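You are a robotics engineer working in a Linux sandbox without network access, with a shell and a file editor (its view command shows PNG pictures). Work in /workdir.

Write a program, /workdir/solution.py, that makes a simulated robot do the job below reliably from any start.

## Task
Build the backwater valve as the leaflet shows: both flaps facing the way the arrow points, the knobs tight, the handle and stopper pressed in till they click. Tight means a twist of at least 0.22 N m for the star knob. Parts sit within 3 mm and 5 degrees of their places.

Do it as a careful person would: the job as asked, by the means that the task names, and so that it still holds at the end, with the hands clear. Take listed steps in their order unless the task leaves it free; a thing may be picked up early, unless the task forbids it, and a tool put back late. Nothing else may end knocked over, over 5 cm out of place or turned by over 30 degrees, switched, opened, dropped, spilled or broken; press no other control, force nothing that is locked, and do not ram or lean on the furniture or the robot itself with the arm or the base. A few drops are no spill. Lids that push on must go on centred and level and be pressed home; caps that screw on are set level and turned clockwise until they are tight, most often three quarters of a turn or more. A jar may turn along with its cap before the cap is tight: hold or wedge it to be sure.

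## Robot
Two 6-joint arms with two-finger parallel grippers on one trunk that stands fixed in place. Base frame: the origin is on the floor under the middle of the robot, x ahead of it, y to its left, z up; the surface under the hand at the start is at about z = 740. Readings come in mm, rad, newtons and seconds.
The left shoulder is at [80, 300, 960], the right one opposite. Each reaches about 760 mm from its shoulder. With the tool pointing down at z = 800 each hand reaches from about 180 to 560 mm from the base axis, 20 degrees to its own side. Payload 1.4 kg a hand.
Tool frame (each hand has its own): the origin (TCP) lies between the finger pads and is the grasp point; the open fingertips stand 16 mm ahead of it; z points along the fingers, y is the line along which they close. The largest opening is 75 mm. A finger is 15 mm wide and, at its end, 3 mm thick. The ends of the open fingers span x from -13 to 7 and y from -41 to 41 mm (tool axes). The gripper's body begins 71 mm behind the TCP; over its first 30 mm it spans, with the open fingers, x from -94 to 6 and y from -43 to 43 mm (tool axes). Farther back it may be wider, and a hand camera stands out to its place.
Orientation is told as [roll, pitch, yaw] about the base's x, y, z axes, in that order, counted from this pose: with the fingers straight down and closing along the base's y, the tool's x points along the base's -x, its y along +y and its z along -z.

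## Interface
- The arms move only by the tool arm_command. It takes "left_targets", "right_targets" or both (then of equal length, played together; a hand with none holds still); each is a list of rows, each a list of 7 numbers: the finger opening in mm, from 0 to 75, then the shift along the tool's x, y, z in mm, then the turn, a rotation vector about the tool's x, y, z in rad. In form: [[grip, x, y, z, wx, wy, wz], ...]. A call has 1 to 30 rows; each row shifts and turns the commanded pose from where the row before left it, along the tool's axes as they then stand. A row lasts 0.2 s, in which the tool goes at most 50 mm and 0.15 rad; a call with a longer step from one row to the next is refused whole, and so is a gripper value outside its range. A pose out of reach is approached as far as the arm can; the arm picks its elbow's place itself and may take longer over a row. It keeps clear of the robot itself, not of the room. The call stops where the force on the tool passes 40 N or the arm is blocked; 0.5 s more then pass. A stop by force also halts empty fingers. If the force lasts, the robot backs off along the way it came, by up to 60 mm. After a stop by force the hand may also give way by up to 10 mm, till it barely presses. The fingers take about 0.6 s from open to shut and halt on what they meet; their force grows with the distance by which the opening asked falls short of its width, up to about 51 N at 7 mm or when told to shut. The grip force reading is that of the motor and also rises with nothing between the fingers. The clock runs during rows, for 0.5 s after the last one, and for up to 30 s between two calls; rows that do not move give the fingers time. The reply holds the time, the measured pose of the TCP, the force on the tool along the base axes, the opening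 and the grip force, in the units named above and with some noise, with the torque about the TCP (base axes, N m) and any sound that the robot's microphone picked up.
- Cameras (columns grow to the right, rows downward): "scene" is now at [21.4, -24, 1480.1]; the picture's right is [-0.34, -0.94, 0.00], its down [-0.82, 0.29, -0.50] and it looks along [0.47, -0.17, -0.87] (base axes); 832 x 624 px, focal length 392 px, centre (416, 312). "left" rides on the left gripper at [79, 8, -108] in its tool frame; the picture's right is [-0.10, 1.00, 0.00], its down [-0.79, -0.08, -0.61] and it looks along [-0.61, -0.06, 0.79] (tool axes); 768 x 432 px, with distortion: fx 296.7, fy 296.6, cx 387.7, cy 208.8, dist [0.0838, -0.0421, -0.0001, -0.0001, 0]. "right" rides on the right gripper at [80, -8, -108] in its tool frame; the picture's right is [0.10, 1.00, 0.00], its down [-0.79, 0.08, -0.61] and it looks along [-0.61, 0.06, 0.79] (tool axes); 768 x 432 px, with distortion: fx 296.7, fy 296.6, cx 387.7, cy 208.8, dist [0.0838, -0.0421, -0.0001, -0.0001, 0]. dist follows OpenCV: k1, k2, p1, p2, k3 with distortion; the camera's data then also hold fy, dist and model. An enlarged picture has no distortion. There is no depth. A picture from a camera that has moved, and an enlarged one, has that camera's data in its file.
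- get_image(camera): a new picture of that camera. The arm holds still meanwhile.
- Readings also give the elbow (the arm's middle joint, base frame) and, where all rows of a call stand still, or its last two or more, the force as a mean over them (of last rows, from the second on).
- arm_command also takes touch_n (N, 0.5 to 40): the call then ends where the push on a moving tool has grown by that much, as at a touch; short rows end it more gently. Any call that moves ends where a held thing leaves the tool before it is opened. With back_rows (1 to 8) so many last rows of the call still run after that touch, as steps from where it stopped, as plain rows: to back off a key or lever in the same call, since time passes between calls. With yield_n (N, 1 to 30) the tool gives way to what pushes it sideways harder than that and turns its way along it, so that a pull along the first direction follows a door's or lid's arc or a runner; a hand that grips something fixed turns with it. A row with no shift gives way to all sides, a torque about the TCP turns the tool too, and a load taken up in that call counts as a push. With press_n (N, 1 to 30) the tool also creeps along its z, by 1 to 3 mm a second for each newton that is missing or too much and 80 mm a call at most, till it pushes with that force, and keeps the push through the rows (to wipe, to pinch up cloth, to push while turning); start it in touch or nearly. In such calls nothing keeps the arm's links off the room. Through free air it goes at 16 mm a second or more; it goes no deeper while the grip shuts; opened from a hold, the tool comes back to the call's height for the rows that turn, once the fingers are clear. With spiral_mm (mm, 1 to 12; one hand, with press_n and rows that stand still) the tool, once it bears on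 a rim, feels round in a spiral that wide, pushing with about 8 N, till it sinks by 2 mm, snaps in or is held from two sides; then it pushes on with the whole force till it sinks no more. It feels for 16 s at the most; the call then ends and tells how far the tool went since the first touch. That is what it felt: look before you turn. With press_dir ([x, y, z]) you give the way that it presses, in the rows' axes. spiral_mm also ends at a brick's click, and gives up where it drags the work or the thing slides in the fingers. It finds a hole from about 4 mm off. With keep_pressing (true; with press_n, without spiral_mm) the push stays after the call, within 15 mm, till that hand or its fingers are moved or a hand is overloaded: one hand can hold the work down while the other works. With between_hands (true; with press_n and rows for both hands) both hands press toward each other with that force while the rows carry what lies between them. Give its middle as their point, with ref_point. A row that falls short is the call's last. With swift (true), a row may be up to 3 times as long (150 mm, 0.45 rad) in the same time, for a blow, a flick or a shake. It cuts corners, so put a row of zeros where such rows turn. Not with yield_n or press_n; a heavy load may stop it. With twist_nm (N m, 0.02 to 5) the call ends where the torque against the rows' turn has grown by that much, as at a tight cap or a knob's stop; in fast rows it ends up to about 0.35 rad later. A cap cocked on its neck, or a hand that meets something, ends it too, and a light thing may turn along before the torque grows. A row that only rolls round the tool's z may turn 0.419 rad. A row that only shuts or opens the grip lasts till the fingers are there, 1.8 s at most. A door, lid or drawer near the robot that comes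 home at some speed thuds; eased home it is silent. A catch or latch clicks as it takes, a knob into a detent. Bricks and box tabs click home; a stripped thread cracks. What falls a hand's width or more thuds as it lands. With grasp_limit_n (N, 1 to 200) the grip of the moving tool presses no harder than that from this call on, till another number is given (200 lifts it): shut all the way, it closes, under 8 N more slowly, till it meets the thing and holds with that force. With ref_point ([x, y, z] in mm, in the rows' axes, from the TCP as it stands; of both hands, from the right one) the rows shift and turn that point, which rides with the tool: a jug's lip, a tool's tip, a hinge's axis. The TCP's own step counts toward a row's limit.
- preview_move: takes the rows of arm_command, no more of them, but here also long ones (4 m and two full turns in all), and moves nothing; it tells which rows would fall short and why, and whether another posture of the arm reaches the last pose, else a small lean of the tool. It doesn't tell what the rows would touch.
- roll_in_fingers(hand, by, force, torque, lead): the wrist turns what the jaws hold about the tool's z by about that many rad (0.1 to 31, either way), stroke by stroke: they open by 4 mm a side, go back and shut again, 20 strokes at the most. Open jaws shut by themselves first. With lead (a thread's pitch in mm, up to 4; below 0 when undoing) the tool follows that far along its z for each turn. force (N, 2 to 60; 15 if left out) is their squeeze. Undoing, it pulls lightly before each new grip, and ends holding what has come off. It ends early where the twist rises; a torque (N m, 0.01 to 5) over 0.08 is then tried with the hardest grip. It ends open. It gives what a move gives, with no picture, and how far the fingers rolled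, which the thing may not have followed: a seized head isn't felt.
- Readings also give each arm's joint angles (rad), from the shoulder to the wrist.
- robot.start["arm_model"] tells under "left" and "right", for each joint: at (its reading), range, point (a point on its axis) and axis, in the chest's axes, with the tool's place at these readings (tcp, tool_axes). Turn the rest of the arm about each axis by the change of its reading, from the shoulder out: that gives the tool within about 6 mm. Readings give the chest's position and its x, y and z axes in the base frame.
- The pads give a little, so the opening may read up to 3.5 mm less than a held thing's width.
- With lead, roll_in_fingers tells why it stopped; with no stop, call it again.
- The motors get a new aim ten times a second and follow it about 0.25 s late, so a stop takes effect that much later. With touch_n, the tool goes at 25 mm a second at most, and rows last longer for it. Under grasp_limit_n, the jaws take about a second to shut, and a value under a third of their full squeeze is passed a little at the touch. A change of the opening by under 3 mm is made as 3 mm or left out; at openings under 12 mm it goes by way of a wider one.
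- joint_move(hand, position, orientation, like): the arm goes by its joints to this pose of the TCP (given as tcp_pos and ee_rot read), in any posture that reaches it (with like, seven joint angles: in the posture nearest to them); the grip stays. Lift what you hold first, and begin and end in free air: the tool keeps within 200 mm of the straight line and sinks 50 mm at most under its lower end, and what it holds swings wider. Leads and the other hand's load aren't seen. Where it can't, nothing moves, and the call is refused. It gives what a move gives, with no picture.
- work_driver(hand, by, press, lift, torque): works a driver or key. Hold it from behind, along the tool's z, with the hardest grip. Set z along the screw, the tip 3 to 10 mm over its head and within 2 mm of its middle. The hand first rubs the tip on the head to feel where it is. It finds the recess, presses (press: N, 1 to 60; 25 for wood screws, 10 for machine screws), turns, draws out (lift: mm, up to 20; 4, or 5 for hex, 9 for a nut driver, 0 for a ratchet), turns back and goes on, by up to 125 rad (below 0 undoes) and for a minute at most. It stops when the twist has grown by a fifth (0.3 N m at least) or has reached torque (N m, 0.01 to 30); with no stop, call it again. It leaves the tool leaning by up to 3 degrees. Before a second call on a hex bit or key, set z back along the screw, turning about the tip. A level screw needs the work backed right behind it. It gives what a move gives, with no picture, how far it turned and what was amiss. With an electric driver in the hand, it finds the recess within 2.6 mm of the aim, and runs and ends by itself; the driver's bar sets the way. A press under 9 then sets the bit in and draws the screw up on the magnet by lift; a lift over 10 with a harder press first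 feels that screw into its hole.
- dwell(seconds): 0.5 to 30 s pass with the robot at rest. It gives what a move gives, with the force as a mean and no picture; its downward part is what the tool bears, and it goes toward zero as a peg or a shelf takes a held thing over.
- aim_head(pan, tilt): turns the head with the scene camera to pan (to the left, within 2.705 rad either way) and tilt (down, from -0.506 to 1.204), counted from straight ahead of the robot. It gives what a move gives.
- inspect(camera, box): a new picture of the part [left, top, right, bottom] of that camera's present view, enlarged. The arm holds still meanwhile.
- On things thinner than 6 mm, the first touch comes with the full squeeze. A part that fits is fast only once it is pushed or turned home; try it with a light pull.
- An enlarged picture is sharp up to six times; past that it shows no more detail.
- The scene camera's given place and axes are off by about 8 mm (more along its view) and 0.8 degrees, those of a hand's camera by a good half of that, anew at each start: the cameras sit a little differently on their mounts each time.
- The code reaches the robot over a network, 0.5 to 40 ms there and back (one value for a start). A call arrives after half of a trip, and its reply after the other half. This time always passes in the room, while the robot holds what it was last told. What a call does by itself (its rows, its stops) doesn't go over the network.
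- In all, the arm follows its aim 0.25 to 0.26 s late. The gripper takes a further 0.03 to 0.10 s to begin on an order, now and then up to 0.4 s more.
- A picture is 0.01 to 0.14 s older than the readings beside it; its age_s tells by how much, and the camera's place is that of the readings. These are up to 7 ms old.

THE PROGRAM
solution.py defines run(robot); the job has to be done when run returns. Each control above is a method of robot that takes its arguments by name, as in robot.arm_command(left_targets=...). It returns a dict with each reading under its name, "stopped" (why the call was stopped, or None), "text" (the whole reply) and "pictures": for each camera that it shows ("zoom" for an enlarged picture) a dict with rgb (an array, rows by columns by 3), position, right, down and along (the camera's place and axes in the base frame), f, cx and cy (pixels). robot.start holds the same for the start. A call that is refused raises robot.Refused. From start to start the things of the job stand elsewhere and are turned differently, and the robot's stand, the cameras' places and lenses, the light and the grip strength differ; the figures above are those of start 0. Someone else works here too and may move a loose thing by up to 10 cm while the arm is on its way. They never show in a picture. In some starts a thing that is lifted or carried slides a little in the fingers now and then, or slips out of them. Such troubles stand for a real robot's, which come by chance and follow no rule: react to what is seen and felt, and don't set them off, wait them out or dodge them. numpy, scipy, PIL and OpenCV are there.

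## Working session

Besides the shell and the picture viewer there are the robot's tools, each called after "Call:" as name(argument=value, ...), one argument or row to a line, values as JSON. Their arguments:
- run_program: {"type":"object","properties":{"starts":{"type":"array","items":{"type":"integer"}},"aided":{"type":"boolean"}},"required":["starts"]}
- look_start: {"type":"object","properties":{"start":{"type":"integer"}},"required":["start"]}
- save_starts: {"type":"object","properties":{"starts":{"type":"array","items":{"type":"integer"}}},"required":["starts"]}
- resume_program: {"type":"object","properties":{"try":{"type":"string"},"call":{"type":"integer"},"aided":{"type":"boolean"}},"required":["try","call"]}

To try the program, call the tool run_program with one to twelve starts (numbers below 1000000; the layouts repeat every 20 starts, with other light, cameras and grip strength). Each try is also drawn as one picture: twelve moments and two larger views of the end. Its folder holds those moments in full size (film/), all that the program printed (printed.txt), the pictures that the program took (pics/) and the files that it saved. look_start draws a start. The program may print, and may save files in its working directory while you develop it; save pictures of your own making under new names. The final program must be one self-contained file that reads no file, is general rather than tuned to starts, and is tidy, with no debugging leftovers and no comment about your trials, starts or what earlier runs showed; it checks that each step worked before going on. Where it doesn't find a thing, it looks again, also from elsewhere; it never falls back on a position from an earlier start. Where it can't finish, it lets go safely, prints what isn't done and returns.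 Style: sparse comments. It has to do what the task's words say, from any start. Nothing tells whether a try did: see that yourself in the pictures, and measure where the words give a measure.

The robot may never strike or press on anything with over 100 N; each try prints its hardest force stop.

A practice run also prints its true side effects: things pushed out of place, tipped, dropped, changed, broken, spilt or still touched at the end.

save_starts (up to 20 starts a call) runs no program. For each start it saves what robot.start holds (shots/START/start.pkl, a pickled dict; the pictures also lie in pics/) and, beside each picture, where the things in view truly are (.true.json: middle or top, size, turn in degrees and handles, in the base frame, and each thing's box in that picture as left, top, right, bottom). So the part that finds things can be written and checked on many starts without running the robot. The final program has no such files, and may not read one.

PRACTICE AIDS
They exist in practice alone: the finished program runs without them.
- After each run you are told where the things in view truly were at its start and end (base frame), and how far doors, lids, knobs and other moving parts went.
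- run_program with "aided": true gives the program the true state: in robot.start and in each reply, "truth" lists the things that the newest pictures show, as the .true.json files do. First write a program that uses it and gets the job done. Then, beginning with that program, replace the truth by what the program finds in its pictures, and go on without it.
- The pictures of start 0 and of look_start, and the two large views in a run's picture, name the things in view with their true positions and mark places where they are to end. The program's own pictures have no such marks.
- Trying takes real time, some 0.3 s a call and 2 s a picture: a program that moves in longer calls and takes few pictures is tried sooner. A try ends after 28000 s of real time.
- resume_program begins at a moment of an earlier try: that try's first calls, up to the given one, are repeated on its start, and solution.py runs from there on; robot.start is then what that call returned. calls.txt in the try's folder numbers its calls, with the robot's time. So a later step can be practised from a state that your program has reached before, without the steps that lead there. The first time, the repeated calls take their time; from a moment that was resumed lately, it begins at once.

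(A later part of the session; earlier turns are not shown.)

```bash
cd /workdir && cat src/act.py
```

```text
# ---------------------------------------------------------------- handling things

ARM_SLOP, GRASP_SLOP = stiffness((2, 2, 2, 0.006, 0.006, 0.006)), vec(2.5, 0.6, 2.5, 0.012, 0.06, 0.012)
ALONG_PADS = vec(1, 0, 1, 0, 1, 0)
HEAD_SURE = stiffness((0.3, 0.3, 0.3, 0.001, 0.001, 0.001))
RUB, DRAG = 2.5, 60.0  # N, mm
IN_HAND = (5, 5, 5, 0.02, 0.02, 0.02)


def in_series(*infos):
    """The information that is left when the errors of several measurements add up."""
    return np.linalg.inv(sum(np.linalg.inv(info + stiffness((100, 100, 100, 1, 1, 1))) for info in infos))


def sideways_doubt(info, points, centre):
    """How far (mm, one sigma) these points may be off sideways."""
    J = np.array([np.r_[axis, np.cross(p - centre, axis)] for p in points for axis in np.eye(3)[:2]])
    return math.sqrt(((J @ np.linalg.inv(info)) * J).sum(1).max())


def grasp_slop(arm, scale=1.0):
    spread, axis = np.linalg.inv(stiffness(GRASP_SLOP * (1 + (scale - 1) * ALONG_PADS), arm.place()[:3, :3])), arm.held.T[:3, 2]
    spread[3:, 3:] += kind_of(arm.held.shape).spin ** 2 * np.outer(axis, axis)
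    return np.linalg.inv(spread)


def between_pads(arm, grasp):
    """The nearest grasp that lies flat between the pads."""
    ideal = inv(arm.hold.T)
    return twisted(ideal, twist_between(ideal, grasp, TIPS) * ALONG_PADS, TIPS)


def edge_on(thing, view):
    return thing.shape is GATE and abs(unit(thing.middle() - view.T[:3, 3]) @ thing.T[:3, 0]) < 0.25


class Hands(Bench):
    def __init__(self, robot):
        super().__init__(robot)
        self.valve, self.built = BODY, ["body"]

    def holder(self, thing):
        return next((arm for arm in self.arms if arm.held is thing), None)

    # ---- measuring

    def spot(self, arm, thing, loose):
        """Fits a thing that this hand does not hold in its view; returns its pose if it is there."""
        view = arm.look(thing.corners(), 14).without(thing.name)
        fit = find_edges(thing.shape, thing.T, [view], loose)
        if fit.support > 0.4 and coloured(SORTS[thing.name], fit.T, view, 0.3):
            return fit.T

    def pinpoint(self, arm, thing):
        """Corrects the pose of a loose thing from close by; one that is gone is looked for round there."""
        T = self.spot(arm, thing, thing.play)
        if T is None:
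            del self.things[thing.name]
            self.scan(arm)
            raise Trouble(f"the {thing.name} is not where it should be")
        thing.T = T

    def regard(self, arm, view=None):
        """Finds how the held thing sits in the fingers; returns how sure that is."""
        thing, tool = arm.held, arm.place()
        if edge_on(thing, arm.sight()):
            return grasp_slop(arm)
        view = (view or arm.look(thing.corners(), 15)).without(thing.name)
        fits = [find_edges(thing.shape, tool @ arm.taken, [view], grasp_slop(arm, scale), apply(tool, TIPS)) for scale in (1, 3)]
        slid = fits[1].support > max(fits[0].support + 0.08, 0.5) and fits[1].count > max(60, 0.9 * fits[0].count * (fits[0].support > 0.5))
        fit = fits[slid]
        seen, arm.askew = fit.support > 0.4 and fit.count > 30, fit.support < 0.4 and fit.count > 60
        if arm.askew:
            raise Trouble(f"the {thing.name} does not sit right in the fingers")
        if seen:
            thing.T, arm.grasp = fit.T, inv(tool) @ fit.T
            arm.taken = between_pads(arm, arm.grasp) if slid else arm.taken
        return fit.info * seen + grasp_slop(arm)

    def set_by_valve(self, arm, view, centre):
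        """Corrects an arm, and its view, by how the valve shows; returns how sure that is."""
        prior = ARM_SLOP if arm.sure is None else arm.sure
        fit = find_edges(self.valve, self.body.T, [view.without(*self.built)], prior, centre)
        if fit.support < 0.45:
            return prior
        change = self.body.T @ inv(fit.T)
        view.T, arm.local = change @ view.T, change @ arm.local
        return fit.info + ARM_SLOP

    def gauge(self, arm, lead, watcher):
        """Finds where the held thing truly is against the valve; lead is its points that matter."""
        thing, centre = arm.held, apply(arm.place(), TIPS)
        points = apply(thing.T, lead)
        focus = np.r_[thing.corners(), points - 20 * UP]
        view = arm.look(focus, 45)
        in_hand, at_valve = self.regard(arm, view), self.set_by_valve(arm, view, centre)
        found = T = arm.place() @ arm.grasp
        info, unseen = in_series(in_hand, at_valve), edge_on(thing, arm.sight())
        for camera in filter(None, (watcher, self.head)):
            gain = in_series(camera.sight().without(thing.name).information(thing.shape, T, centre), HEAD_SURE)
            gain = gain * (not edge_on(thing, camera.sight()))
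            if camera is watcher or sideways_doubt(info + gain, points, centre) < sideways_doubt(info, points, centre) - 0.06:
                view, sure = camera.look(focus, 50), HEAD_SURE
                if camera is watcher:
                    sure = watcher.sure = self.set_by_valve(watcher, view, centre)
                view = view.without(thing.name)
                fit = find_edges(thing.shape, found, [view], in_series(info, sure) / 2, centre, spacing=4)
                if camera is watcher and unseen:
                    slid = find_edges(thing.shape, found, [view], in_series(info, sure, grasp_slop(arm, 3)), centre, spacing=4)
                    fit = slid if slid.support > fit.support + 0.08 else fit
                    if fit.support < 0.42:
                        self.check_swing(arm, watcher)
                if fit.support > 0.4:
                    found, info = fit.T, info + in_series(fit.info, sure)
        slid_by = np.linalg.solve(in_hand, in_series(in_hand, at_valve) @ twist_between(T, found, centre))
        arm.grasp = inv(arm.place()) @ twisted(T, slid_by, centre)
        arm.taken = between_pads(arm, arm.grasp)
        arm.grasp = arm.taken if unseen else arm.grasp
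        thing.T, arm.local = found, found @ inv(arm.place() @ arm.grasp) @ arm.local

    def check_swing(self, arm, watcher):
        """Looks whether the held thing has swung round between the pads."""
        thing, tool, centre = arm.held, arm.place(), apply(arm.place(), TIPS)
        view = watcher.look(centre, 190).without(thing.name)
        starts = [turned(tool @ arm.grasp, rot(a * tool[:3, 1]), centre) for a in angles(-75, 75, 15)]
        fits = [find_edges(thing.shape, T, [view], in_series(grasp_slop(arm, 2), ARM_SLOP), centre, spacing=4) for T in starts]
        fit = max(fits, key=lambda fit: fit.support * (fit.count > 60))
        if fit.support > 0.5 and gap(fit.T, thing.T)[1] > 0.15:
            arm.grasp = arm.taken = between_pads(arm, inv(tool) @ fit.T)
            raise Trouble(f"the {thing.name} has swung in the fingers")

    def post_watcher(self, arm, poses, lead):
        """Sends the free hand to where its camera best adds to this one's view of the held thing."""
        watcher, thing, centre = self.other(arm), arm.held, apply(arm.place(), TIPS)

        def information(view, known=0):
            return in_series(view.without(thing.name).information(thing.shape, thing.T, centre) * (not edge_on(thing, view)) + known,
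                             view.without(*self.built).information(self.valve, self.body.T, centre) + ARM_SLOP)

        def doubt(q):
            return sideways_doubt(known + information(watcher.sight(watcher.place(q) @ watcher.mount)), thing.corners(), centre)

        known = information(arm.sight(), grasp_slop(arm))
        obstacles = self.obstacles(watcher) + [b for P in poses for b in arm.bodies(arm.joints_for(P @ inv(arm.grasp))[0], OPEN)]
        for q in sorted(self.near_views(watcher, apply(poses[1], lead).mean(0), 180, 0.1, obstacles, 45, 40), key=doubt)[:3]:
            with contextlib.suppress(Trouble):
                watcher.travel(q, 40)
                return watcher

    # ---- taking and laying

    def reach_to(self, arm, T, speed):
        start = arm.place()
        stop = arm.glide(T, speed, touch_n=14)
        if gap(arm.place(), T)[0] > 3.5 if stop else arm.settle(T, 1.2) > 6:
            arm.aim = arm.read
            arm.glide(start)
            raise Trouble(f"the {arm.name} hand met something")

    def clasp(self, arm, thing, grip):
        arm.fingers(0)
        if not (arm.opening > 8 if grip.cost == ANYHOW else -4.5 < arm.opening - grip.width < 3):
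            arm.fingers(grip.opening)
            raise Trouble(f"the {thing.name} was not gripped")
        arm.held, arm.hold, arm.askew, thing.view = thing, grip._replace(width=arm.opening + 0.5), False, None
        arm.grasp = arm.taken = between_pads(arm, inv(arm.place()) @ thing.T)

    def unhand(self, arm, spare=None):
        thing, arm.held = arm.held, None
        arm.fingers(arm.hold.width + (spare or kind_of(thing.shape).spare))

    def draw_back(self, arm):
        arm.aim = arm.read
        arm.glide(shifted(arm.place(), 50 * arm.way_out(arm.place(), self.obstacles())[0]))

    def grab(self, thing, arm, grip):
        """Closes the hand on a thing where it is; tells whether it was still near enough to the plan for that."""
        planned = thing.T
        thing.missed.append((arm, grip))
        self.other(arm).retire()
        arm.fingers(grip.opening)
        way, _ = arm.way_out(planned @ grip.T, self.obstacles(), grip.opening)
        arm.travel(shifted(planned @ grip.T, BACK_OFF * way))
        for by in (25, 0):
            self.pinpoint(arm, thing)
            T = thing.T
            moved = gap(planned @ grip.T, T @ grip.T)[0] > 12
            if moved or arm.joints_for(T @ grip.T)[1] < 0:
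                thing.missed *= not moved
                return False
            grazing = apply(T @ grip.T, arm.shape().cloud)[:, 2].min() < TABLE + 2.5
            self.reach_to(arm, shifted(T @ grip.T, by * way - 2.5 * grazing * UP), 60 if by else 25)
        self.clasp(arm, thing, grip)
        thing.missed.clear()
        return True

    def take(self, thing, arm, grip):
        if self.grab(thing, arm, grip):
            thing.home = thing.T if thing.home is None else thing.home
            way, _ = arm.way_out(arm.place(), self.obstacles())
            T = shifted(arm.place(), lift_off(arm, thing, arm.place(), way, self.obstacles())[0])
            for _ in range(8):
                if arm.glide(T, 50):
                    raise Trouble(f"the {thing.name} does not come free")
                if thing.play is ON_BENCH or self.resting_gap(apply(thing.T, thing.shape.cloud)) > 12 or arm.room_at(shifted(T, 20 * UP), []) < 0:
                    break
                T = shifted(T, 20 * UP)
            arm.settle(T, 4, tries=2)
            self.regard(arm)

    def lay(self, arm, P):
        thing = arm.held
        arm.travel(shifted(P, kind_of(thing.shape).lift * UP) @ inv(arm.grasp))
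        self.regard(arm)
        arm.glide(shifted(P, 8 * UP) @ inv(arm.grasp), 40, touch_n=14)
        arm.glide(shifted(P, -3 * UP) @ inv(arm.grasp), 12, touch_n=6)
        self.unhand(arm)
        thing.T, thing.play = P, ON_BENCH
        self.draw_back(arm)
        self.pinpoint(arm, thing)

    def free_spots(self, arm):
        """Tool poses that have the held thing a little over the bare bench, each with how awkward a place that is."""
        (bench, half), obstacles, load = self.top, self.obstacles(arm), apply(arm.grasp, arm.held.shape.cloud)
        for u in self.rng.uniform(-1, 1, (8000, 4)):
            T = pose(apply(bench, (*(u[:2] * half), 0)), tool_axes(math.pi * u[2], 0.5 + 0.5 * u[3]))
            T = shifted(T, (TABLE + 30 - apply(T, load)[:, 2].min()) * UP)
            points = apply(T, load) - 25 * UP
            if self.margin(points).min() > 70 and arm.joints_for(T)[1] > 0.1 and arm.room_at(T, obstacles, None, load) > 12:
                room = min(shape.clearance(apply(inv(P), points)) for shape, P in obstacles)
                yield self.hazard(points).mean() + abs(math.dist(points.mean(0)[:2], arm.kin.base[:2]) - 380) / 100 - room / 30, T

    def set_down(self, arm):
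        """Lets go of the held thing on a free spot of the bench, where it has to be found anew."""
        name, (_, T) = arm.held.name, min(self.free_spots(arm), key=lambda spot: spot[0], default=(0, None))
        if T is None:
            raise Trouble(f"no room to set the {name} down")
        arm.travel(T)
        arm.glide(shifted(T, -34 * UP), 15, touch_n=6)
        self.unhand(arm, 25)
        del self.things[name]
        self.draw_back(arm)

    def pressing_pose(self, thing, top, way=0 * UP):
        """An arm and a pose for pressing on a point with shut fingers, with little load on the soft wrist."""
        options, obstacles = [], self.obstacles(without=[thing])
        for arm, yaw, lean in itertools.product(self.arms, angles(0, 345, 15), angles(-5, 55, 5)):
            R = tool_axes(yaw, lean)
            tip = min((vec(x, 0, 15.5) for x in (-4, 4)), key=lambda tip: R[2] @ tip)
            T = pose(top - R @ tip, R)
            (q, margin), others = arm.joints_for(T), [arm.joints_for(shifted(T, shift))[1] for shift in (45 * UP, way)]
            if min(margin, *others) > 0.08:
                options.append((np.linalg.norm(arm.kin.levers(q, tip)[3:, 2]) / 60 + strain(margin), arm, T))
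        for _, arm, T in sorted(options, key=lambda option: option[0]):
            if min(arm.room_at(shifted(T, shift - 3 * UP), obstacles, 0) for shift in (0, way)) > 3:
                return arm, T
        raise Trouble(f"no way found to press on the {thing.name}")

    def cost_to_take(self, thing, shift, obstacles):
        planner = Planner(self, Thing(thing.name, thing.shape, shifted(thing.T, shift)), [])
        planner.obstacles = obstacles
        return planner.first_hold()[0]

    def drag(self, gate):
        """Draws a gate that lies flat a little way under the shut fingertips, towards where it can be taken."""
        obstacles, points = self.obstacles(without=[gate]), apply(gate.T, GATE.cloud)

        def cost(way):
            hold = self.cost_to_take(gate, way, obstacles)
            rooms = np.array([[min(shape.clearance(apply(inv(T), P)), 0) for shape, T in obstacles] for P in (points, points + way)])
            return min(hold, 12) + np.abs(np.diff(rooms, axis=0).clip(max=0)).sum() + 3 * self.hazard(points + way).mean()

        way = min((DRAG * rz(a)[:, 0] for a in angles(0, 340, 20)), key=cost)
        top = (apply(gate.T, (0, 0, 58)) - 28 * unit(way)) * (1, 1, 0) + (gate.middle()[2] + 7) * UP
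        arm, T = self.pressing_pose(gate, top, way)
        self.other(arm).retire()
        arm.fingers(0)
        arm.travel(shifted(T, 45 * UP))
        arm.glide(shifted(T, 8 * UP), 30, touch_n=10)
        del self.things[gate.name]
        pushes = [(0, k / 4) for k in range(4)] + [(share, 1) for share in np.linspace(0, 1, 16)]
        arm.send([arm.aim_for(shifted(T, share * way), part * (4 * unit(way) - 9 * UP), top + share * way) for share, part in pushes])
        arm.glide(arm.place(), 60)
        arm.glide(shifted(arm.place(), 45 * UP), 60)

    def move_aside(self, thing):
        """Takes a thing in whatever way it can be taken to where there is more room."""
        if not self.holder(thing):
            cost, arm, grip = Planner(self, thing, [], grips_anyhow(thing)).first_hold()
            if np.isfinite(cost):
                self.take(thing, arm, grip)
            elif thing.shape is GATE and abs(thing.T[2, 0]) > 0.85:
                self.drag(thing)
        if self.holder(thing):
            self.set_down(self.holder(thing))

    def hand_over(self, giver, P, taker, grip):
        thing = giver.held
        taker.retire()
        giver.travel(P @ inv(giver.grasp))
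        self.regard(giver)
        taker.fingers(grip.opening)
        taker.travel(backed(thing.T @ grip.T, 60, 0))
        try:
            for by in (25, 0):
                T = self.spot(taker, thing, IN_HAND)
                if T is None:
                    raise Trouble(f"the {taker.name} hand's camera does not make out the {thing.name}")
                taker.local = thing.T @ inv(T) @ taker.local
                self.reach_to(taker, backed(thing.T @ grip.T, by, 0), 60 if by else 25)
            self.clasp(taker, thing, grip)
        except Trouble:
            taker.glide(backed(taker.place(), 45, 0), 50)
            raise
        self.unhand(giver, 20)
        giver.glide(backed(giver.place(), 60, 0))
        giver.retire()
        self.regard(taker)

    def bring(self, thing, goals):
        """Gets the thing into a hold from which it can reach a goal; returns the arm and that goal's poses."""
        for _ in range(10):
            try:
                (what, *step), arm = Planner(self, thing, goals).solve()[0], self.holder(thing)
            except NoWay:
                self.move_aside(thing)
                raise
            if what == "put":
                return arm, step[0]
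            if what == "take":
                self.take(thing, *step)
            elif what == "lay":
                self.lay(arm, *step)
            else:
                self.hand_over(arm, *step)
        raise Trouble(f"no good hold on the {thing.name}")

    # ---- putting in

    def line_up(self, arm, P, lead, watcher):
        for _ in range(3):
            arm.glide(P @ inv(arm.grasp), 40)
            arm.settle(P @ inv(arm.grasp), 1.0, apply(arm.grasp, lead), 3)
            before = apply(arm.held.T, lead)
            self.gauge(arm, lead, watcher)
            if np.abs(apply(arm.held.T, lead) - before)[:, :2].max() < 0.7:
                break
        arm.settle(P @ inv(arm.grasp), 0.6, apply(arm.grasp, lead), 8)

    def work_in(self, arm, P, force):
        """Bears on the held thing where it has come to rest, and rubs it round in a spiral so that it can slip in."""
        P = shifted(P, (arm.held.T - P)[2, 3] * UP)
        ways = [rz(k * math.pi / 4)[:, 0] * share for k, share in enumerate(np.r_[0, np.linspace(0, 1, 17), [1] * 6, 0.5, 0])]
        aims = [arm.aim_for(shifted(P, way) @ inv(arm.grasp), force * (0.9 * way - UP), P[:3, 3]) for way in ways]
        arm.send(aims + aims[-1:])

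    def lower(self, arm, end, short):
        """Takes the held thing down to the end in growing steps, working it past what it catches on."""
        step, stuck, worked = 6.0, 0, 0
        for _ in range(25):
            high = (arm.held.T - end)[2, 3]
            to = max(high - step, 0)
            arm.glide(shifted(end, to * UP) @ inv(arm.grasp), 20, touch_n=14)
            step, high = 1.6 * step, (arm.held.T - end)[2, 3]
            if high - to > 3.2 and high > short:
                if stuck == 3 or worked == 4:
                    break
                self.work_in(arm, end, RUB * (1 + stuck))
                step, stuck, worked = 6.0, (stuck + 1) * (high - (arm.held.T - end)[2, 3] < 2.5 + stuck), worked + 1
            elif to == 0 or high - to > 3.2:
                return True
        return False

    def put(self, thing, goals, lead, short):
        """Lowers the thing from a goal's first pose by way of the second to within short of the third, and holds on."""
        arm, poses = self.bring(thing, goals)
        self.other(arm).retire()
        arm.travel(poses[0] @ inv(arm.grasp))
        watcher = self.post_watcher(arm, poses, lead)
        self.gauge(arm, lead, watcher)
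        for _ in range(4):
            self.line_up(arm, poses[1], lead, watcher)
            if self.lower(arm, poses[2], short):
                self.gauge(arm, lead, watcher)
                off = apply(thing.T, lead) - apply(poses[2], lead)
                if np.linalg.norm(off[:, :2].mean(0)) < 5.5 and off[:, 2].max() < short + 2:
                    return arm, poses
            arm.glide(shifted(poses[1], 3 * UP) @ inv(arm.grasp), 30, touch_n=20)
        raise Trouble(f"the {thing.name} does not go in")

    def leave(self, arm):
        """Takes an open hand off the work, and both arms out of the way."""
        self.draw_back(arm)
        self.other(arm).retire()
        arm.retire()

    def clear_off(self, arm):
        """After a mishap: frees the hand from whatever it is close to, leaving what sticks fast, and parks the arm."""
        arm.aim = arm.read
        if not arm.held and arm.grip == 0:
            arm.fingers(arm.opening + 14)
        for _ in range(5):
            load = apply(arm.grasp, arm.held.shape.cloud) if arm.held else None
            if arm.room(arm.q, self.obstacles(arm), None, load) > 20:
                break
            start = arm.place()
            arm.glide(shifted(start, 25 * UP) if arm.held else backed(start, 25, 0.5), 40)
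            if arm.held and (arm.place() - start)[2, 3] < 12 and arm.force[2] < -8:
                arm.glide(start, 40)
                self.unhand(arm)
        if arm.held and arm.askew:
            self.set_down(arm)
        arm.retire()
```

```bash
cd /workdir && cat src/plan.py src/hand.py src/way.py
```

```text
# ---------------------------------------------------------------- grips and how to chain them

Grip = collections.namedtuple("Grip", "T width opening cost")
Kind = collections.namedtuple("Kind", "grips lift middle spare spin", defaults=(10, 0))
EXTRA_LEG = 2.0
MAKESHIFT, ANYHOW = 1.5, 4.0  # the costs of grips that are only good for picking up what has fallen
ROOM, SCANT_ROOM = 2.0, -1.2  # the shapes are drawn generously, so a thing in a tight spot is still tried for
MEETING_ROOM = ((230, -260, 810), (600, 260, 1150))


def pinch(tip, R, width, cost=0.0, spare=14.0):
    """The grip that has the fingertips at this point of a thing."""
    return Grip(pose(vec(*tip) - 14 * R[:, 2], R), width, min(OPEN, width + spare), cost)


def tip_drop(lean):
    return 2 * math.cos(lean) + 6.5 * abs(math.sin(lean))


def angles(first, last, step):
    return np.radians(np.arange(first, last + 0.1, step))


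def gate_grips():
    for yaw, lean in itertools.product((0, math.pi), angles(-90, 90, 7.5)):
        for depth, cost in ((7, 0.0), (1, 0.5))[:1 + (abs(lean) > 1)]:
            tip = rz(yaw) @ vec(depth * math.sin(lean), 0, 118.5 + tip_drop(lean))
            yield pinch(tip, tool_axes(yaw, lean), 44, cost)
    for yaw, lean, depth in itertools.product((0, math.pi), angles(97.5, 142.5, 7.5), (4, 1, -2)):
        yield pinch(rz(yaw) @ vec(depth, 0, 127.5), tool_axes(yaw, lean), 44, 1.4 - depth / 5)
    for yaw, lean in itertools.product((-math.pi / 2, math.pi / 2), angles(-60, 75, 15)):
        yield pinch(rz(yaw) @ vec(10 * math.sin(lean), 0, 111.5 + tip_drop(lean)), tool_axes(yaw, lean), 14)
    for y, z, off, flip in itertools.product((-41, 41), (22, 97), angles(-45, 45, 7.5), (0, math.pi)):
        inward = math.atan2(-math.copysign(1, y), math.copysign(1, z - 60))
        yield pinch((0, y, z), tool_axes(math.pi / 2, inward + off) @ rz(flip), 6, 0.4, 20)


def gasket_grips():
    for lean, flip, side in itertools.product(angles(0, 82.5, 7.5), (0, math.pi), (-1, 1)):
        z, flat, edge_on = tip_drop(lean) - 5.5, lean > 0.8, 0.85 < lean < 1
        for y in (-40, -20, 0, 20, 40):
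            yield pinch((96 * side, y, z), tool_axes(math.pi / 2 + flip, lean), 28, (y / 50) ** 2 + flat + edge_on, 12)
        for x in () if flat else (-30, 0, 30):
            yield pinch((x, 77 * side, z), tool_axes(flip, lean), 26, (x / 50) ** 2, 12)
        for along in (-30, 0, 30) if lean < 0.7 else ():
            yield pinch((96 * side, along, z + 7), tool_axes(math.pi / 2 + flip, lean), 28, 3 + lean, 12)
            yield pinch((along, 77 * side, z + 7), tool_axes(flip, lean), 26, 3 + lean, 12)


def lid_grips():
    for lean, flip, y in itertools.product(angles(-15, 52.5, 7.5), (0, math.pi), (-20, 0)):
        tip = vec(BAR, 0, 12 + tip_drop(lean)) + rz(flip) @ vec(0, y + 14 * math.sin(lean), 0)
        yield pinch(tip, tool_axes(math.pi / 2 + flip, lean), 14, abs(y) / 30, 20)
    for lean, yaw in itertools.product(angles(0, 45, 15), angles(0, 345, 15)):
        swivel = 6 * math.cos(yaw) ** 4
        yield pinch((TEST, 0, 10.5 + tip_drop(lean)), tool_axes(yaw, lean), 36, 3.0 + swivel)
        yield pinch((LOCK, 0, 10.5 + tip_drop(lean)), tool_axes(yaw, lean), 23, 3.5 + swivel)
    for side, slant, flip in itertools.product(angles(0, 270, 90), angles(-30, 30, 15), (0, math.pi)):
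        yield pinch(rz(side) @ vec(-74, 0, 4) * (1.27, 1, 1), tool_axes(side + slant, math.pi / 2) @ rz(math.pi / 2 + flip), 8, 5.0, 20)


def grips_from_below(depth, width):
    """For a round part that has landed on its head."""
    for lean, yaw in itertools.product(angles(0, 45, 15), angles(0, 330, 30)):
        yield pinch((0, 0, depth - tip_drop(lean)), rx(math.pi) @ tool_axes(yaw, lean), width, MAKESHIFT)


def knob_grips():
    for lean, yaw in itertools.product(angles(-15, 52.5, 7.5), angles(0, 354, 6)):
        across = LOBE_AT * np.sin(np.arange(5) * FIFTH - yaw)
        tip = rz(yaw) @ vec(4 * math.sin(lean) - 4 * math.cos(lean), (across.max() + across.min()) / 2, 6 + tip_drop(lean))
        askew = abs(wrap(yaw - math.pi / 2, FIFTH / 2)) > 0.05
        yield pinch(tip, tool_axes(yaw, lean), np.ptp(across) + 2 * LOBE, 0.3 * askew + 0.2 * abs(lean))
    for lean, yaw in itertools.product(angles(-120, 120, 15), angles(0, 342, 18)):
        across, R = LOBE_AT * np.sin(np.arange(5) * FIFTH - yaw), tool_axes(yaw, lean)
        if not -0.3 < lean < 0.9:
            yield pinch(rz(yaw) @ vec(0, (across.max() + across.min()) / 2, 18.7) + 6 * R[:, 2], R, np.ptp(across) + 2 * LOBE, MAKESHIFT)
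    yield from grips_from_below(9.0, 18)


def handle_grips():
    for lean, flip in itertools.product(angles(-180, 172.5, 7.5), (0, math.pi)):
        R = tool_axes(math.pi / 2 + flip, lean)
        for depth in (7, 3, 0):
            yield pinch(vec(0, 0, 48.5) + R @ vec(1, 0, depth), R, 56, (7 - depth) / 8, 12)
        for z in (15, 9):
            yield pinch(vec(0, 0, z) + R @ vec(1, 0, 5), R, 11, 2.5 - z / 10)
        R = rx(math.pi / 2) @ tool_axes(flip, lean)
        for x in (-21, 21):
            yield pinch(vec(x, 0, 48.5) + R @ vec(1, 0, 4), R, 16.5, 1.2)


def stopper_grips():
    for lean, yaw in itertools.product(angles(-15, 52.5, 7.5), angles(0, 345, 15)):
        yield pinch((0, 0, 18 + tip_drop(lean)), tool_axes(yaw, lean), 26, spare=18)
    for lean, yaw in itertools.product(angles(-105, 105, 15), angles(0, 345, 15)):
        if not -0.3 < lean < 0.9:
            yield pinch(13 * UP + 7 * tool_axes(yaw, lean)[:, 2], tool_axes(yaw, lean), 35, MAKESHIFT)
    for lean, flip in itertools.product(angles(0, 345, 15), (0, math.pi)):
        R = rx(math.pi / 2) @ tool_axes(flip, lean)
        yield pinch(16 * UP + 5 * R[:, 2], R, 32, MAKESHIFT)
    yield from grips_from_below(8.0, 24)


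def fits_round(shape, grip):
    openings = (grip.opening, grip.width + 7)[:1 + (shape is HANDLE)]
    return all(shape.clearance(apply(grip.T, hand_shape("left", round(opening)).cloud)) > 1.2 + 2 * k for k, opening in enumerate(openings))


def grips_anyhow(thing):
    """Pinches across a small part as it happens to lie; it may turn as the fingers close."""
    points = apply(thing.T, thing.shape.cloud)
    for yaw, lean in itertools.product(angles(0, 345, 15), angles(0, 52.5, 7.5)) if thing.shape in (KNOB, HANDLE, STOPPER) else ():
        R, middle = tool_axes(yaw, lean), points.mean(0)
        across = (points - middle) @ R[:, 1]
        grip = pinch(middle + 5 * R[:, 2] + R[:, 1] * (across.max() + across.min()) / 2, R, np.ptp(across), ANYHOW, 8)
        grip = grip._replace(T=inv(thing.T) @ grip.T)
        if fits_round(thing.shape, grip):
            yield grip


@functools.lru_cache(None)
def kind_of(shape):
    """How a shape is handled: its grips, the lift that frees it, its middle, the spare opening, and how it may spin in a grip."""
    kind = {GATE: Kind(gate_grips, 50, 62 * UP), GASKET: Kind(gasket_grips, 25, 0 * UP), LID: Kind(lid_grips, 25, 5 * UP),
            KNOB: Kind(knob_grips, 30, 15 * UP, 17, 0.12), HANDLE: Kind(handle_grips, 35, 40 * UP), STOPPER: Kind(stopper_grips, 35, 16 * UP)}[shape]
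    return kind._replace(grips=[grip for grip in kind.grips() if fits_round(shape, grip)])


def backed(T, by=BACK_OFF, up=1.0):
    """Tool poses drawn back along the fingers, and up."""
    way = up * UP - T[..., :3, 2]
    return shifted(T, way * by / np.linalg.norm(way, axis=-1, keepdims=True))


def lift_off(arm, thing, T, way, obstacles):
    """The shift that lifts a gripped thing, and the room for it: straight up, or else the way the hand came."""
    for shift in kind_of(thing.shape).lift * np.array([UP, way])[:1 + (way[2] > 0.6 and thing.shape is not GATE)]:
        room = min(arm.room_at(shifted(T, share * shift), obstacles, 50) for share in (0.5, 1))
        if room > 2:
            break
    return shift, room


def strain(margin):
    return np.where(margin > 0.035, 1.5 * np.clip(1 - margin / 0.35, 0, 1) ** 3, np.inf)


class NoWay(Trouble):
    """No chain of holds does it."""


class Planner:
    """Finds the holds that take a thing to a goal: one, or more by way of the bench or from hand to hand.

    A hold is a number that stands for an arm and a grip. A goal is a cost and the poses that the thing passes through."""

    def __init__(self, cell, thing, goals, more_grips=()):
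        self.cell, self.thing, self.goals, self.kind = cell, thing, goals, kind_of(thing.shape)
        self.holder = next((arm for arm in cell.arms if arm.held is thing), None)
        self.grips = [*self.kind.grips, *more_grips]
        if self.holder:
            self.grips.append(self.holder.hold._replace(T=inv(self.holder.grasp)))
        self.G = np.array([g.T for g in self.grips])
        self.slack = 0.045 * (np.arange(len(self.G)) == len(self.G) - 1) * bool(self.holder)  # a hold that is had already is not given up lightly
        self.obstacles = cell.obstacles(without=[thing])
        self.cost = np.tile([g.cost for g in self.grips], 2)
        unfit = np.where((self.cost == MAKESHIFT) & (thing.shape in (KNOB, STOPPER)), np.inf, 0)
        self.put = np.array([cost + unfit + self.strains(np.array(poses)).max(0) for cost, poses in goals])
        self.places = [thing.T]
        self.rest = self.resting(self.places)
        for arm, grip in thing.missed:
            alike = np.abs(self.G[:, :3, :3] - grip.T[:3, :3]).max((1, 2)) < 0.2
            self.rest[0] += 3 * np.outer([other is arm for other in cell.arms], alike).ravel()
        self.swap, self.checked = None, {}

    def hold(self, h):
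        return self.cell.arms[h // len(self.grips)], self.grips[h % len(self.grips)]

    def strains(self, poses, change=lambda T: T, slack=0.0):
        parts = (change(some[:, None] @ self.G) for some in batches(poses, 100))
        return np.block([[strain(arm.margins(T) + slack + self.slack) for arm in self.cell.arms] for T in parts])

    def resting(self, places):
        poses = np.array(places)
        corners = np.concatenate(hand_shape("left", OPEN).corners)
        lowest = np.array([(poses[:, 2] @ G @ np.c_[corners, np.ones(len(corners))].T).min(1) for G in self.G]).T
        cost = np.maximum.reduce([self.strains(poses), np.minimum(self.strains(poses, backed, 0.02) / 2, 1.0),
                                  self.strains(poses, lambda T: shifted(T, self.kind.lift * UP), 0.03) / 2])
        return np.where(np.tile(lowest, 2) > TABLE + 0.2, cost, np.inf)

    def add_bench(self):
        self.places += self.cell.free_places(self.thing)
        self.rest = np.r_[self.rest[:1], self.resting(self.places)[1:]]

    def add_air(self):
        rng, n, field = np.random.default_rng(1), len(self.grips), Field(self.obstacles)
        middles = rng.uniform(*MEETING_ROOM, (60000, 3))
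        middles = middles[(field(middles) > 70) & (rng.exponential(1.5, len(middles)) > self.cell.hazard(middles) - 1)][:6000]
        self.air = np.array([pose(p - R @ self.kind.middle, R) for p, R in zip(middles, Rotation.random(len(middles), rng).as_matrix())])
        twist = self.air[:, 2, :3] @ np.cross(self.G[:, :3, 1], self.kind.middle - self.G[:, :3, 3]).T / 60
        self.aloft = np.maximum(self.strains(self.air), self.strains(self.air, lambda T: backed(T, 60, 0))) + np.tile(twist ** 2, 2)
        hand, (k, h) = np.r_[spread_out(hand_shape("left", 40).cloud, 14), [WRIST_IN_TOOL - 100 * UP]], np.nonzero(self.aloft < 20)
        room = np.concatenate([field(carried(self.air[k[some]] @ self.G[h[some] % n], hand)).min(1) for some in batches(np.arange(len(k)), 5000)])
        self.aloft[k, h] += np.where(room > 38, self.cell.hazard(middles)[k] / 5, np.inf)
        self.aloft[field(carried(self.air, spread_out(self.thing.shape.cloud, 12))).min(1) < 38] = np.inf
        like = np.exp(-8 * self.aloft)
        pairs = -np.log(like[:, :n].T @ like[:, n:] + 1e-300) / 8
        self.swap = np.full((2 * n, 2 * n), np.inf)
        self.swap[:n, n:] = np.where(pairs < 20, np.maximum(pairs, 0), np.inf)
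        self.swap[n:, :n] = self.swap[:n, n:].T

    # ---- checks, made only for the steps that a chain would use

    def room_to_take(self, h, P, least):
        arm, grip = self.hold(h)
        T = P @ grip.T
        room = arm.room_at(T, self.obstacles, grip.opening)
        if room > least:
            way, out = arm.way_out(T, self.obstacles + [(self.thing.shape, P)], grip.opening)
            room = min(room, out, lift_off(arm, self.thing, T, way, self.obstacles)[1])
        return room

    def room_to_put(self, h, k):
        arm, grip = self.hold(h)
        tools = [P @ grip.T for P in self.goals[k][1]]
        return min(arm.room_at(T, self.obstacles, grip.width + self.kind.spare - 2) for T in tools + [backed(tools[-1], 40)])

    def room_between(self, a, b):
        (giver, g), (taker, t) = self.hold(a), self.hold(b)
        pairs = [(g.T, g.width, backed(t.T, d, 0), t.opening) for d in (0, 30)]
        pairs += [(backed(g.T, d, 0), g.width + 8, t.T, t.width) for d in (0, 30)]
        room = 60.0
        for A, wide_a, B, wide_b in pairs:
            if room > 4:
                room = min(room, giver.shape(wide_a).clearance(apply(inv(A) @ B, taker.shape(wide_b).cloud), within=15))
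        return min(room, *(self.thing.shape.clearance(apply(backed(x.T, d, 0), taker.shape(x.opening).cloud)) + 3
                           for x in (g, t) for d in (15, 35))) if room > 4 else room

    def meeting(self, a, b):
        (giver, g), (taker, t) = self.hold(a), self.hold(b)
        cost = self.aloft[:, a] + self.aloft[:, b]
        for k in np.argsort(cost)[:12]:
            P = self.air[k]
            load = apply(inv(g.T), self.thing.shape.cloud)
            if np.isfinite(cost[k]) and giver.room_at(P @ g.T, self.obstacles, g.opening, load) > 30:
                links = giver.bodies(giver.joints_for(P @ g.T)[0])[1:]
                if min(taker.room_at(backed(P @ t.T, d, 0), self.obstacles + links, t.opening) for d in (0, 60)) > 20:
                    return P

    def passes(self, step):
        """Checks a step; one that fails is struck out, and one with little room costs more."""
        if step not in self.checked:
            what, h, k = step
            table, at = {"place": (self.rest, (k, h)), "put": (self.put, (k, h)), "pass": (self.swap, (h, k))}[what]
            least, had = SCANT_ROOM if (what, k) == ("place", 0) else ROOM, self.slack[h % len(self.grips)] > 0
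            room = (self.room_to_take(h, self.places[k], least) if what == "place" else
                    self.room_to_put(h, k) + 1.2 * had if what == "put" else self.room_between(h, k) - 2)
            self.checked[step] = self.meeting(h, k) if what == "pass" and room > least else room
            extra = np.inf if room <= least or self.checked[step] is None else np.interp(room, (SCANT_ROOM, 1, ROOM, 5), (16, 4, 0.3, 0))
            table[at] += extra
            return extra == 0
        return True

    # ---- search

    def first_hold(self):
        """The cost, the arm and the grip of the best hold on the thing where it is."""
        while True:
            h = int(np.argmin(self.rest[0] + self.cost))
            if np.isinf(self.rest[0, h]) or self.passes(("place", h, 0)):
                return self.rest[0, h] + self.cost[h], *self.hold(h)

    def chain(self):
        direct = self.put.min(0)
        value, by_bench, by_air = self.cost + direct, np.full(len(direct), np.inf), np.full(len(direct), np.inf)
        for _ in range(3 if len(self.places) > 1 or self.swap is not None else 0):
            if len(self.places) > 1:
                onward = (self.rest[1:] + value).min(1)
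                by_bench = (self.rest[1:] + onward[:, None]).min(0) + EXTRA_LEG
            if self.swap is not None:
                by_air = (self.swap + value).min(1) + 1.5 * EXTRA_LEG
            value = self.cost + np.minimum.reduce([direct, by_bench, by_air])
        if self.holder:
            h = (self.cell.arms.index(self.holder) + 1) * len(self.grips) - 1
            total, steps = value[h], []
        else:
            h = int(np.argmin(self.rest[0] + value))
            total, steps = self.rest[0, h] + value[h], [("place", h, 0)]
        while np.isfinite(total) and len(steps) < 12:
            way = np.argmin([direct[h], by_bench[h], by_air[h]])
            if way == 0:
                return total, steps + [("put", h, int(np.argmin(self.put[:, h])))]
            if way == 1:
                k = 1 + int(np.argmin(self.rest[1:, h] + onward))
                after = int(np.argmin(self.rest[k] + value))
                steps += [("place", h, k), ("place", after, k)]
            else:
                after = int(np.argmin(self.swap[h] + value))
                steps.append(("pass", h, after))
            h = after
        return np.inf, None

    def best(self):
        for _ in range(2500):
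            total, steps = self.chain()
            if steps is None or all([self.passes(step) for step in steps]):
                return total, steps
        return np.inf, None

    def solve(self, direct=False):
        """Steps: ("take", arm, grip), ("lay", pose), ("pass", pose, arm, grip) and at last ("put", goal's poses)."""
        total, steps = self.best()
        for widen, bound in ((self.add_bench, 1.5 * EXTRA_LEG), (self.add_air, 4 * EXTRA_LEG)):
            if total > bound and not direct:
                widen()
                total, steps = self.best()
        if steps is None:
            raise NoWay(f"no way found to bring the {self.thing.name} to its place")
        self.total, holding, plan = total, bool(self.holder), []
        for step in steps:
            what, h, k = step
            if what == "place":
                plan.append(("lay", self.places[k]) if holding else ("take", *self.hold(h)))
                holding = not holding
            else:
                plan.append(("put", self.goals[k][1]) if what == "put" else ("pass", self.checked[step], *self.hold(k)))
        return plan


# ---------------------------------------------------------------- the hands

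FINGER_LEVELS = [(16, -5, 2.8), (13, -9, 3.2), (-17, -30, 6.3), (-34, -41, 13.2), (-46, -50, 19), (-52, -60, 25), (-62, -92, 27)]
OPEN = 75.0
TIPS = vec(0, 0, 12)
CAMERA_SIDE = {"left": 8.0, "right": -8.0}


@functools.lru_cache(None)
def hand_shape(hand, opening):
    """In tool axes; with no hand named, without the camera."""
    s = Shape()
    for side in (-1, 1):
        for levels in (FINGER_LEVELS[:3], FINGER_LEVELS[2:5], FINGER_LEVELS[4:]):
            s.hull([(x, side * (opening / 2 + y), z) for z, back, thick in levels for x in (back, 6.5) for y in (0, thick)])
    wide = max(opening / 2 + 27, 45)
    s.box(-94, 10, -wide, wide, -80, -60, False).box(-95, 12, -44.5, 44.5, -101, -80, False)
    s.solid(circle(-44, 0, 32, 12), -205, -100)
    underside = np.zeros((0, 3))
    if hand:
        y = CAMERA_SIDE[hand]
        camera = pose((89, y, -120), ry(-0.657))
        underside = apply(camera, list(itertools.product([13], (-9, -3, 3, 9), (-9, -3, 3, 9))))
        s.hull([(x, y + d, z + e) for x, z in ((-15, -135), (88, -121)) for d in (-7, 7) for e in (-7, 7)])
        s.hull(list(itertools.product((-13, 13), repeat=3)), camera)
    z = np.arange(16.0, -18, -3)
    back, thick = (np.interp(-z, [-level[0] for level in FINGER_LEVELS], [level[k] for level in FINGER_LEVELS]) for k in (1, 2))
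    rim = np.r_[np.c_[back, thick, z], np.c_[0 * z + 6.5, thick, z], [(x, 2.8, 16) for x in (-2, 1, 4)]]
    s.cloud = np.concatenate([s.cloud, underside] + [(rim * (1, k, 1) + (0, opening / 2, 0)) * (1, side, 1) for k in (0, 1) for side in (-1, 1)])
    return s


def finger_outline():
    """The open fingers' edges as the hand's own camera sees them."""
    s, half = Shape(), OPEN / 2
    for side in (-1, 1):
        inner = [(4.2, 15.5), (-7.5, 14), (-12.8, 8), (-19.5, 0), (-25.2, -10), (-31.8, -20), (-40.6, -34)]
        outer = [(3.9, 3.1, 15), (5.4, 3.3, 8), (5.9, 4.4, 0), (5.9, 6.1, -10), (7.9, 6.2, -17), (7.9, 10, -26), (7.9, 14.9, -38)]
        s.path([(x, side * half, z) for x, z in inner]).path([(x, side * (half + y), z) for x, y, z in outer])
        for _ in range(8):
            s.path([(4.2, side * (half + 0.6), 16), (4.2, side * (half + 2), 16)])
    s.corners.append(np.reshape(s.lines, (-1, 3)))
    return s


def link_balls(joints):
    """Balls (centre, radius) that cover the elbow, the forearm, the wrist and its motor."""
    _, elbow, forearm, pitch, wrist, motor = joints
    return np.c_[np.r_[np.linspace(forearm, pitch, 8), [elbow, (pitch + wrist) / 2, wrist, motor]], [42] * 7 + [44, 52, 36, 33, 41]]


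def link_shape(joints):
    s = Shape()
    for a, b, r in zip(joints, joints[1:], (58, 55, 48, 45, 44)):
        s.hull([p + r * unit(vec(*d)) for p in (a, b) for d in itertools.product((-1, 0, 1), repeat=3) if sum(map(abs, d)) in (1, 3)])
    return s


# ---------------------------------------------------------------- ways through the room

LEVERS = vec(600, 600, 450, 300, 230, 170)  # mm of way per rad of each joint
CARRY_ROOM = 29.0
EASY = vec(0.1, 0.1, 0.45, 0.12, 0.35, 0.12)  # how far a detour stays from the joints' ends


def length(a, b):
    return np.linalg.norm((b - a) * LEVERS, axis=-1)


def spread_out(points, count):
    """So many of the points, as far from each other as can be."""
    chosen, far = [], np.linalg.norm(points - points.mean(0), axis=1)
    for _ in range(count):
        chosen.append(points[far.argmax()])
        far = np.minimum(far, np.linalg.norm(points - chosen[-1], axis=1))
    return np.array(chosen)


def carried(T, points):
    """Points in the axes of each of many poses."""
    return points @ np.swapaxes(T[..., :3, :3], -1, -2) + T[..., None, :3, 3]


class Field:
    """Rough distances from the bench and what stands on it, for many points at once."""

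    CORNER, CELL, LAST = vec(-250, -950, TABLE), 10.0, np.array([129, 189, 49])

    def __init__(self, obstacles):
        empty = np.ones(self.LAST + 1, bool)
        empty[..., 0] = False
        for shape, T in obstacles:
            empty[self.cells(apply(T, shape.cloud))] = False
        self.distances = self.CELL * ndimage.distance_transform_edt(empty)

    def cells(self, P):
        return tuple(np.moveaxis(np.clip((P - self.CORNER) / self.CELL + 0.5, 0, self.LAST).astype(int), -1, 0))

    def __call__(self, P):
        return self.distances[self.cells(P)]


class Route:
    """Finds a way to the goal whose room grows by slope from both ends to want; a way is a list of legs, each a list of postures."""

    def __init__(self, arm, goal, want, slope):
        self.arm, self.start, self.goal, self.want, self.slope = arm, arm.q, goal, want, slope
        self.obstacles, self.rng = arm.cell.obstacles(arm), arm.cell.rng
        self.load = apply(arm.grasp, arm.held.shape.cloud) if arm.held else None
        self.ends = [(q, self.room(q) - 1.5) for q in (self.start, goal)]
        self.low = np.minimum.reduce([arm.kin.low + EASY, self.start, goal])
        self.high = np.maximum.reduce([arm.kin.high - EASY, self.start, goal])

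    def room(self, q):
        return self.arm.room(q, self.obstacles, None, self.load)

    def advance(self, a, b):
        """How far, as a share, the way from a to b is free."""
        done, good, total = 0.0, 0.0, length(a, b) + 1e-6
        while good < 1:
            q = a + (b - a) * min(1.0, done / total)
            spare = self.room(q) - min(self.want, *(room + self.slope * length(q, end) for end, room in self.ends))
            if spare < 0:
                break
            good, done = min(1.0, done / total), done + spare + 10
        return good

    def shortened(self, path):
        for _ in range(25):
            if len(path) > 2:
                i, j = sorted(self.rng.choice(len(path) - 1, 2, replace=False))
                a, b = (path[k] + (path[k + 1] - path[k]) * self.rng.choice([s, self.rng.random()]) for k, s in ((i, 0), (j, 1)))
                new = path[:i + 1] + [a, b] + path[j + 1:]
                new = [q for q, after in zip(new, new[1:]) if length(q, after) > 1e-6] + [self.goal]
                if sum(map(length, new, new[1:])) + 60 * len(new) < sum(map(length, path, path[1:])) + 60 * len(path) and self.advance(a, b) == 1:
                    path = new
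        return list(zip(path, path[1:]))

    def around(self):
        """Straight if that is free, else by two trees that grow towards each other."""
        if self.advance(self.start, self.goal) == 1:
            return [(self.start, self.goal)]
        trees = ([[self.start]], [[self.goal]])
        for k in range(800):
            tree, other = trees[k % 2], trees[1 - k % 2]
            branch = tree[int(self.rng.random() ** 0.7 * len(tree))]
            step = (self.rng.normal(size=6) + vec(0, -0.6, 0, 0, 0, 0)) * self.rng.uniform(0.08, 0.4)
            step = np.clip(branch[-1] + step, self.low, self.high) - branch[-1]
            share = self.advance(branch[-1], branch[-1] + step)
            if share > 0.3:
                tree.append(branch + [branch[-1] + step * share])
                meet = min(other, key=lambda b: length(b[-1], tree[-1][-1]))
                if self.advance(tree[-1][-1], meet[-1]) == 1:
                    path = tree[-1] + meet[::-1]
                    return self.shortened(path[::-1] if k % 2 else path)

    def eased(self, q):
        """The posture, or one a little higher if that has more room."""
        higher = (self.arm.joints_for(shifted(self.arm.place(q), by * UP)) for by in (8, 16, 24, 32))
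        return max([q] + [above for above, margin in higher if margin > 0.01], key=lambda q: min(self.room(q), CARRY_ROOM - 10))

    def low_and_level(self):
        """One smooth leg that keeps the load low, level and over the free bench, where a fall does the least harm."""
        arm, field, s = self.arm, Field(self.obstacles), np.linspace(0, 1, 32)
        first, last = self.eased(self.start), self.eased(self.goal)
        line, waves = first + np.outer(s, last - first), np.sin(math.pi * np.outer(s, range(1, 5))) / range(1, 5)
        points = np.r_[[self.load.mean(0)], spread_out(self.load, 30), spread_out(arm.shape().cloud, 44)]

        def cost(q, slope):
            wrist, T = arm.kin.forwards(q + arm.errors[:6])
            P, steps = carried(arm.footing(arm.errors) @ T, points), length(q[:, :-1], q[:, 1:])
            room, up = np.minimum(field(P).min(-1), field(wrist) - 45), T[..., 2, :3]
            need = np.minimum(*(room[:, [k]] + slope * length(q, q[:, [k]]) for k in (0, -1)))
            tilt = np.minimum(*(np.linalg.norm(up - up[:, [k]], axis=-1) for k in (0, -1)))
            rate = 0.3 + arm.cell.hazard(P[:, :, 0]) + 4 * tilt ** 2
            return ((rate[:, 1:] + rate[:, :-1]) / 2 * steps + steps ** 2 / 60).sum(1) + \
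                (np.maximum(np.minimum(need, CARRY_ROOM) - room, 0) ** 2).sum(1)

        def postures(x):
            return np.clip(line + waves @ (x.reshape(-1, 4, 6) / LEVERS), np.minimum(self.low, line), np.maximum(self.high, line))

        for size, slope in ((90.0, 0.25), (140.0, 0.45), (200.0, 0.7)):
            middle, spread = np.zeros(24), size ** 2 * np.eye(24)
            for _ in range(45):
                steps = self.rng.normal(size=(130, 24)) @ np.linalg.cholesky(spread).T
                best = steps[np.argsort(cost(postures(middle + steps), slope))[:16]]
                middle, spread = middle + best.mean(0), 0.8 * spread + 0.2 * best.T @ best / len(best)
            leg = postures(middle)[0]
            if all(self.advance(a, b) == 1 for a, b in zip(leg, leg[1:])):
                return [[self.start, *leg, self.goal]]
```

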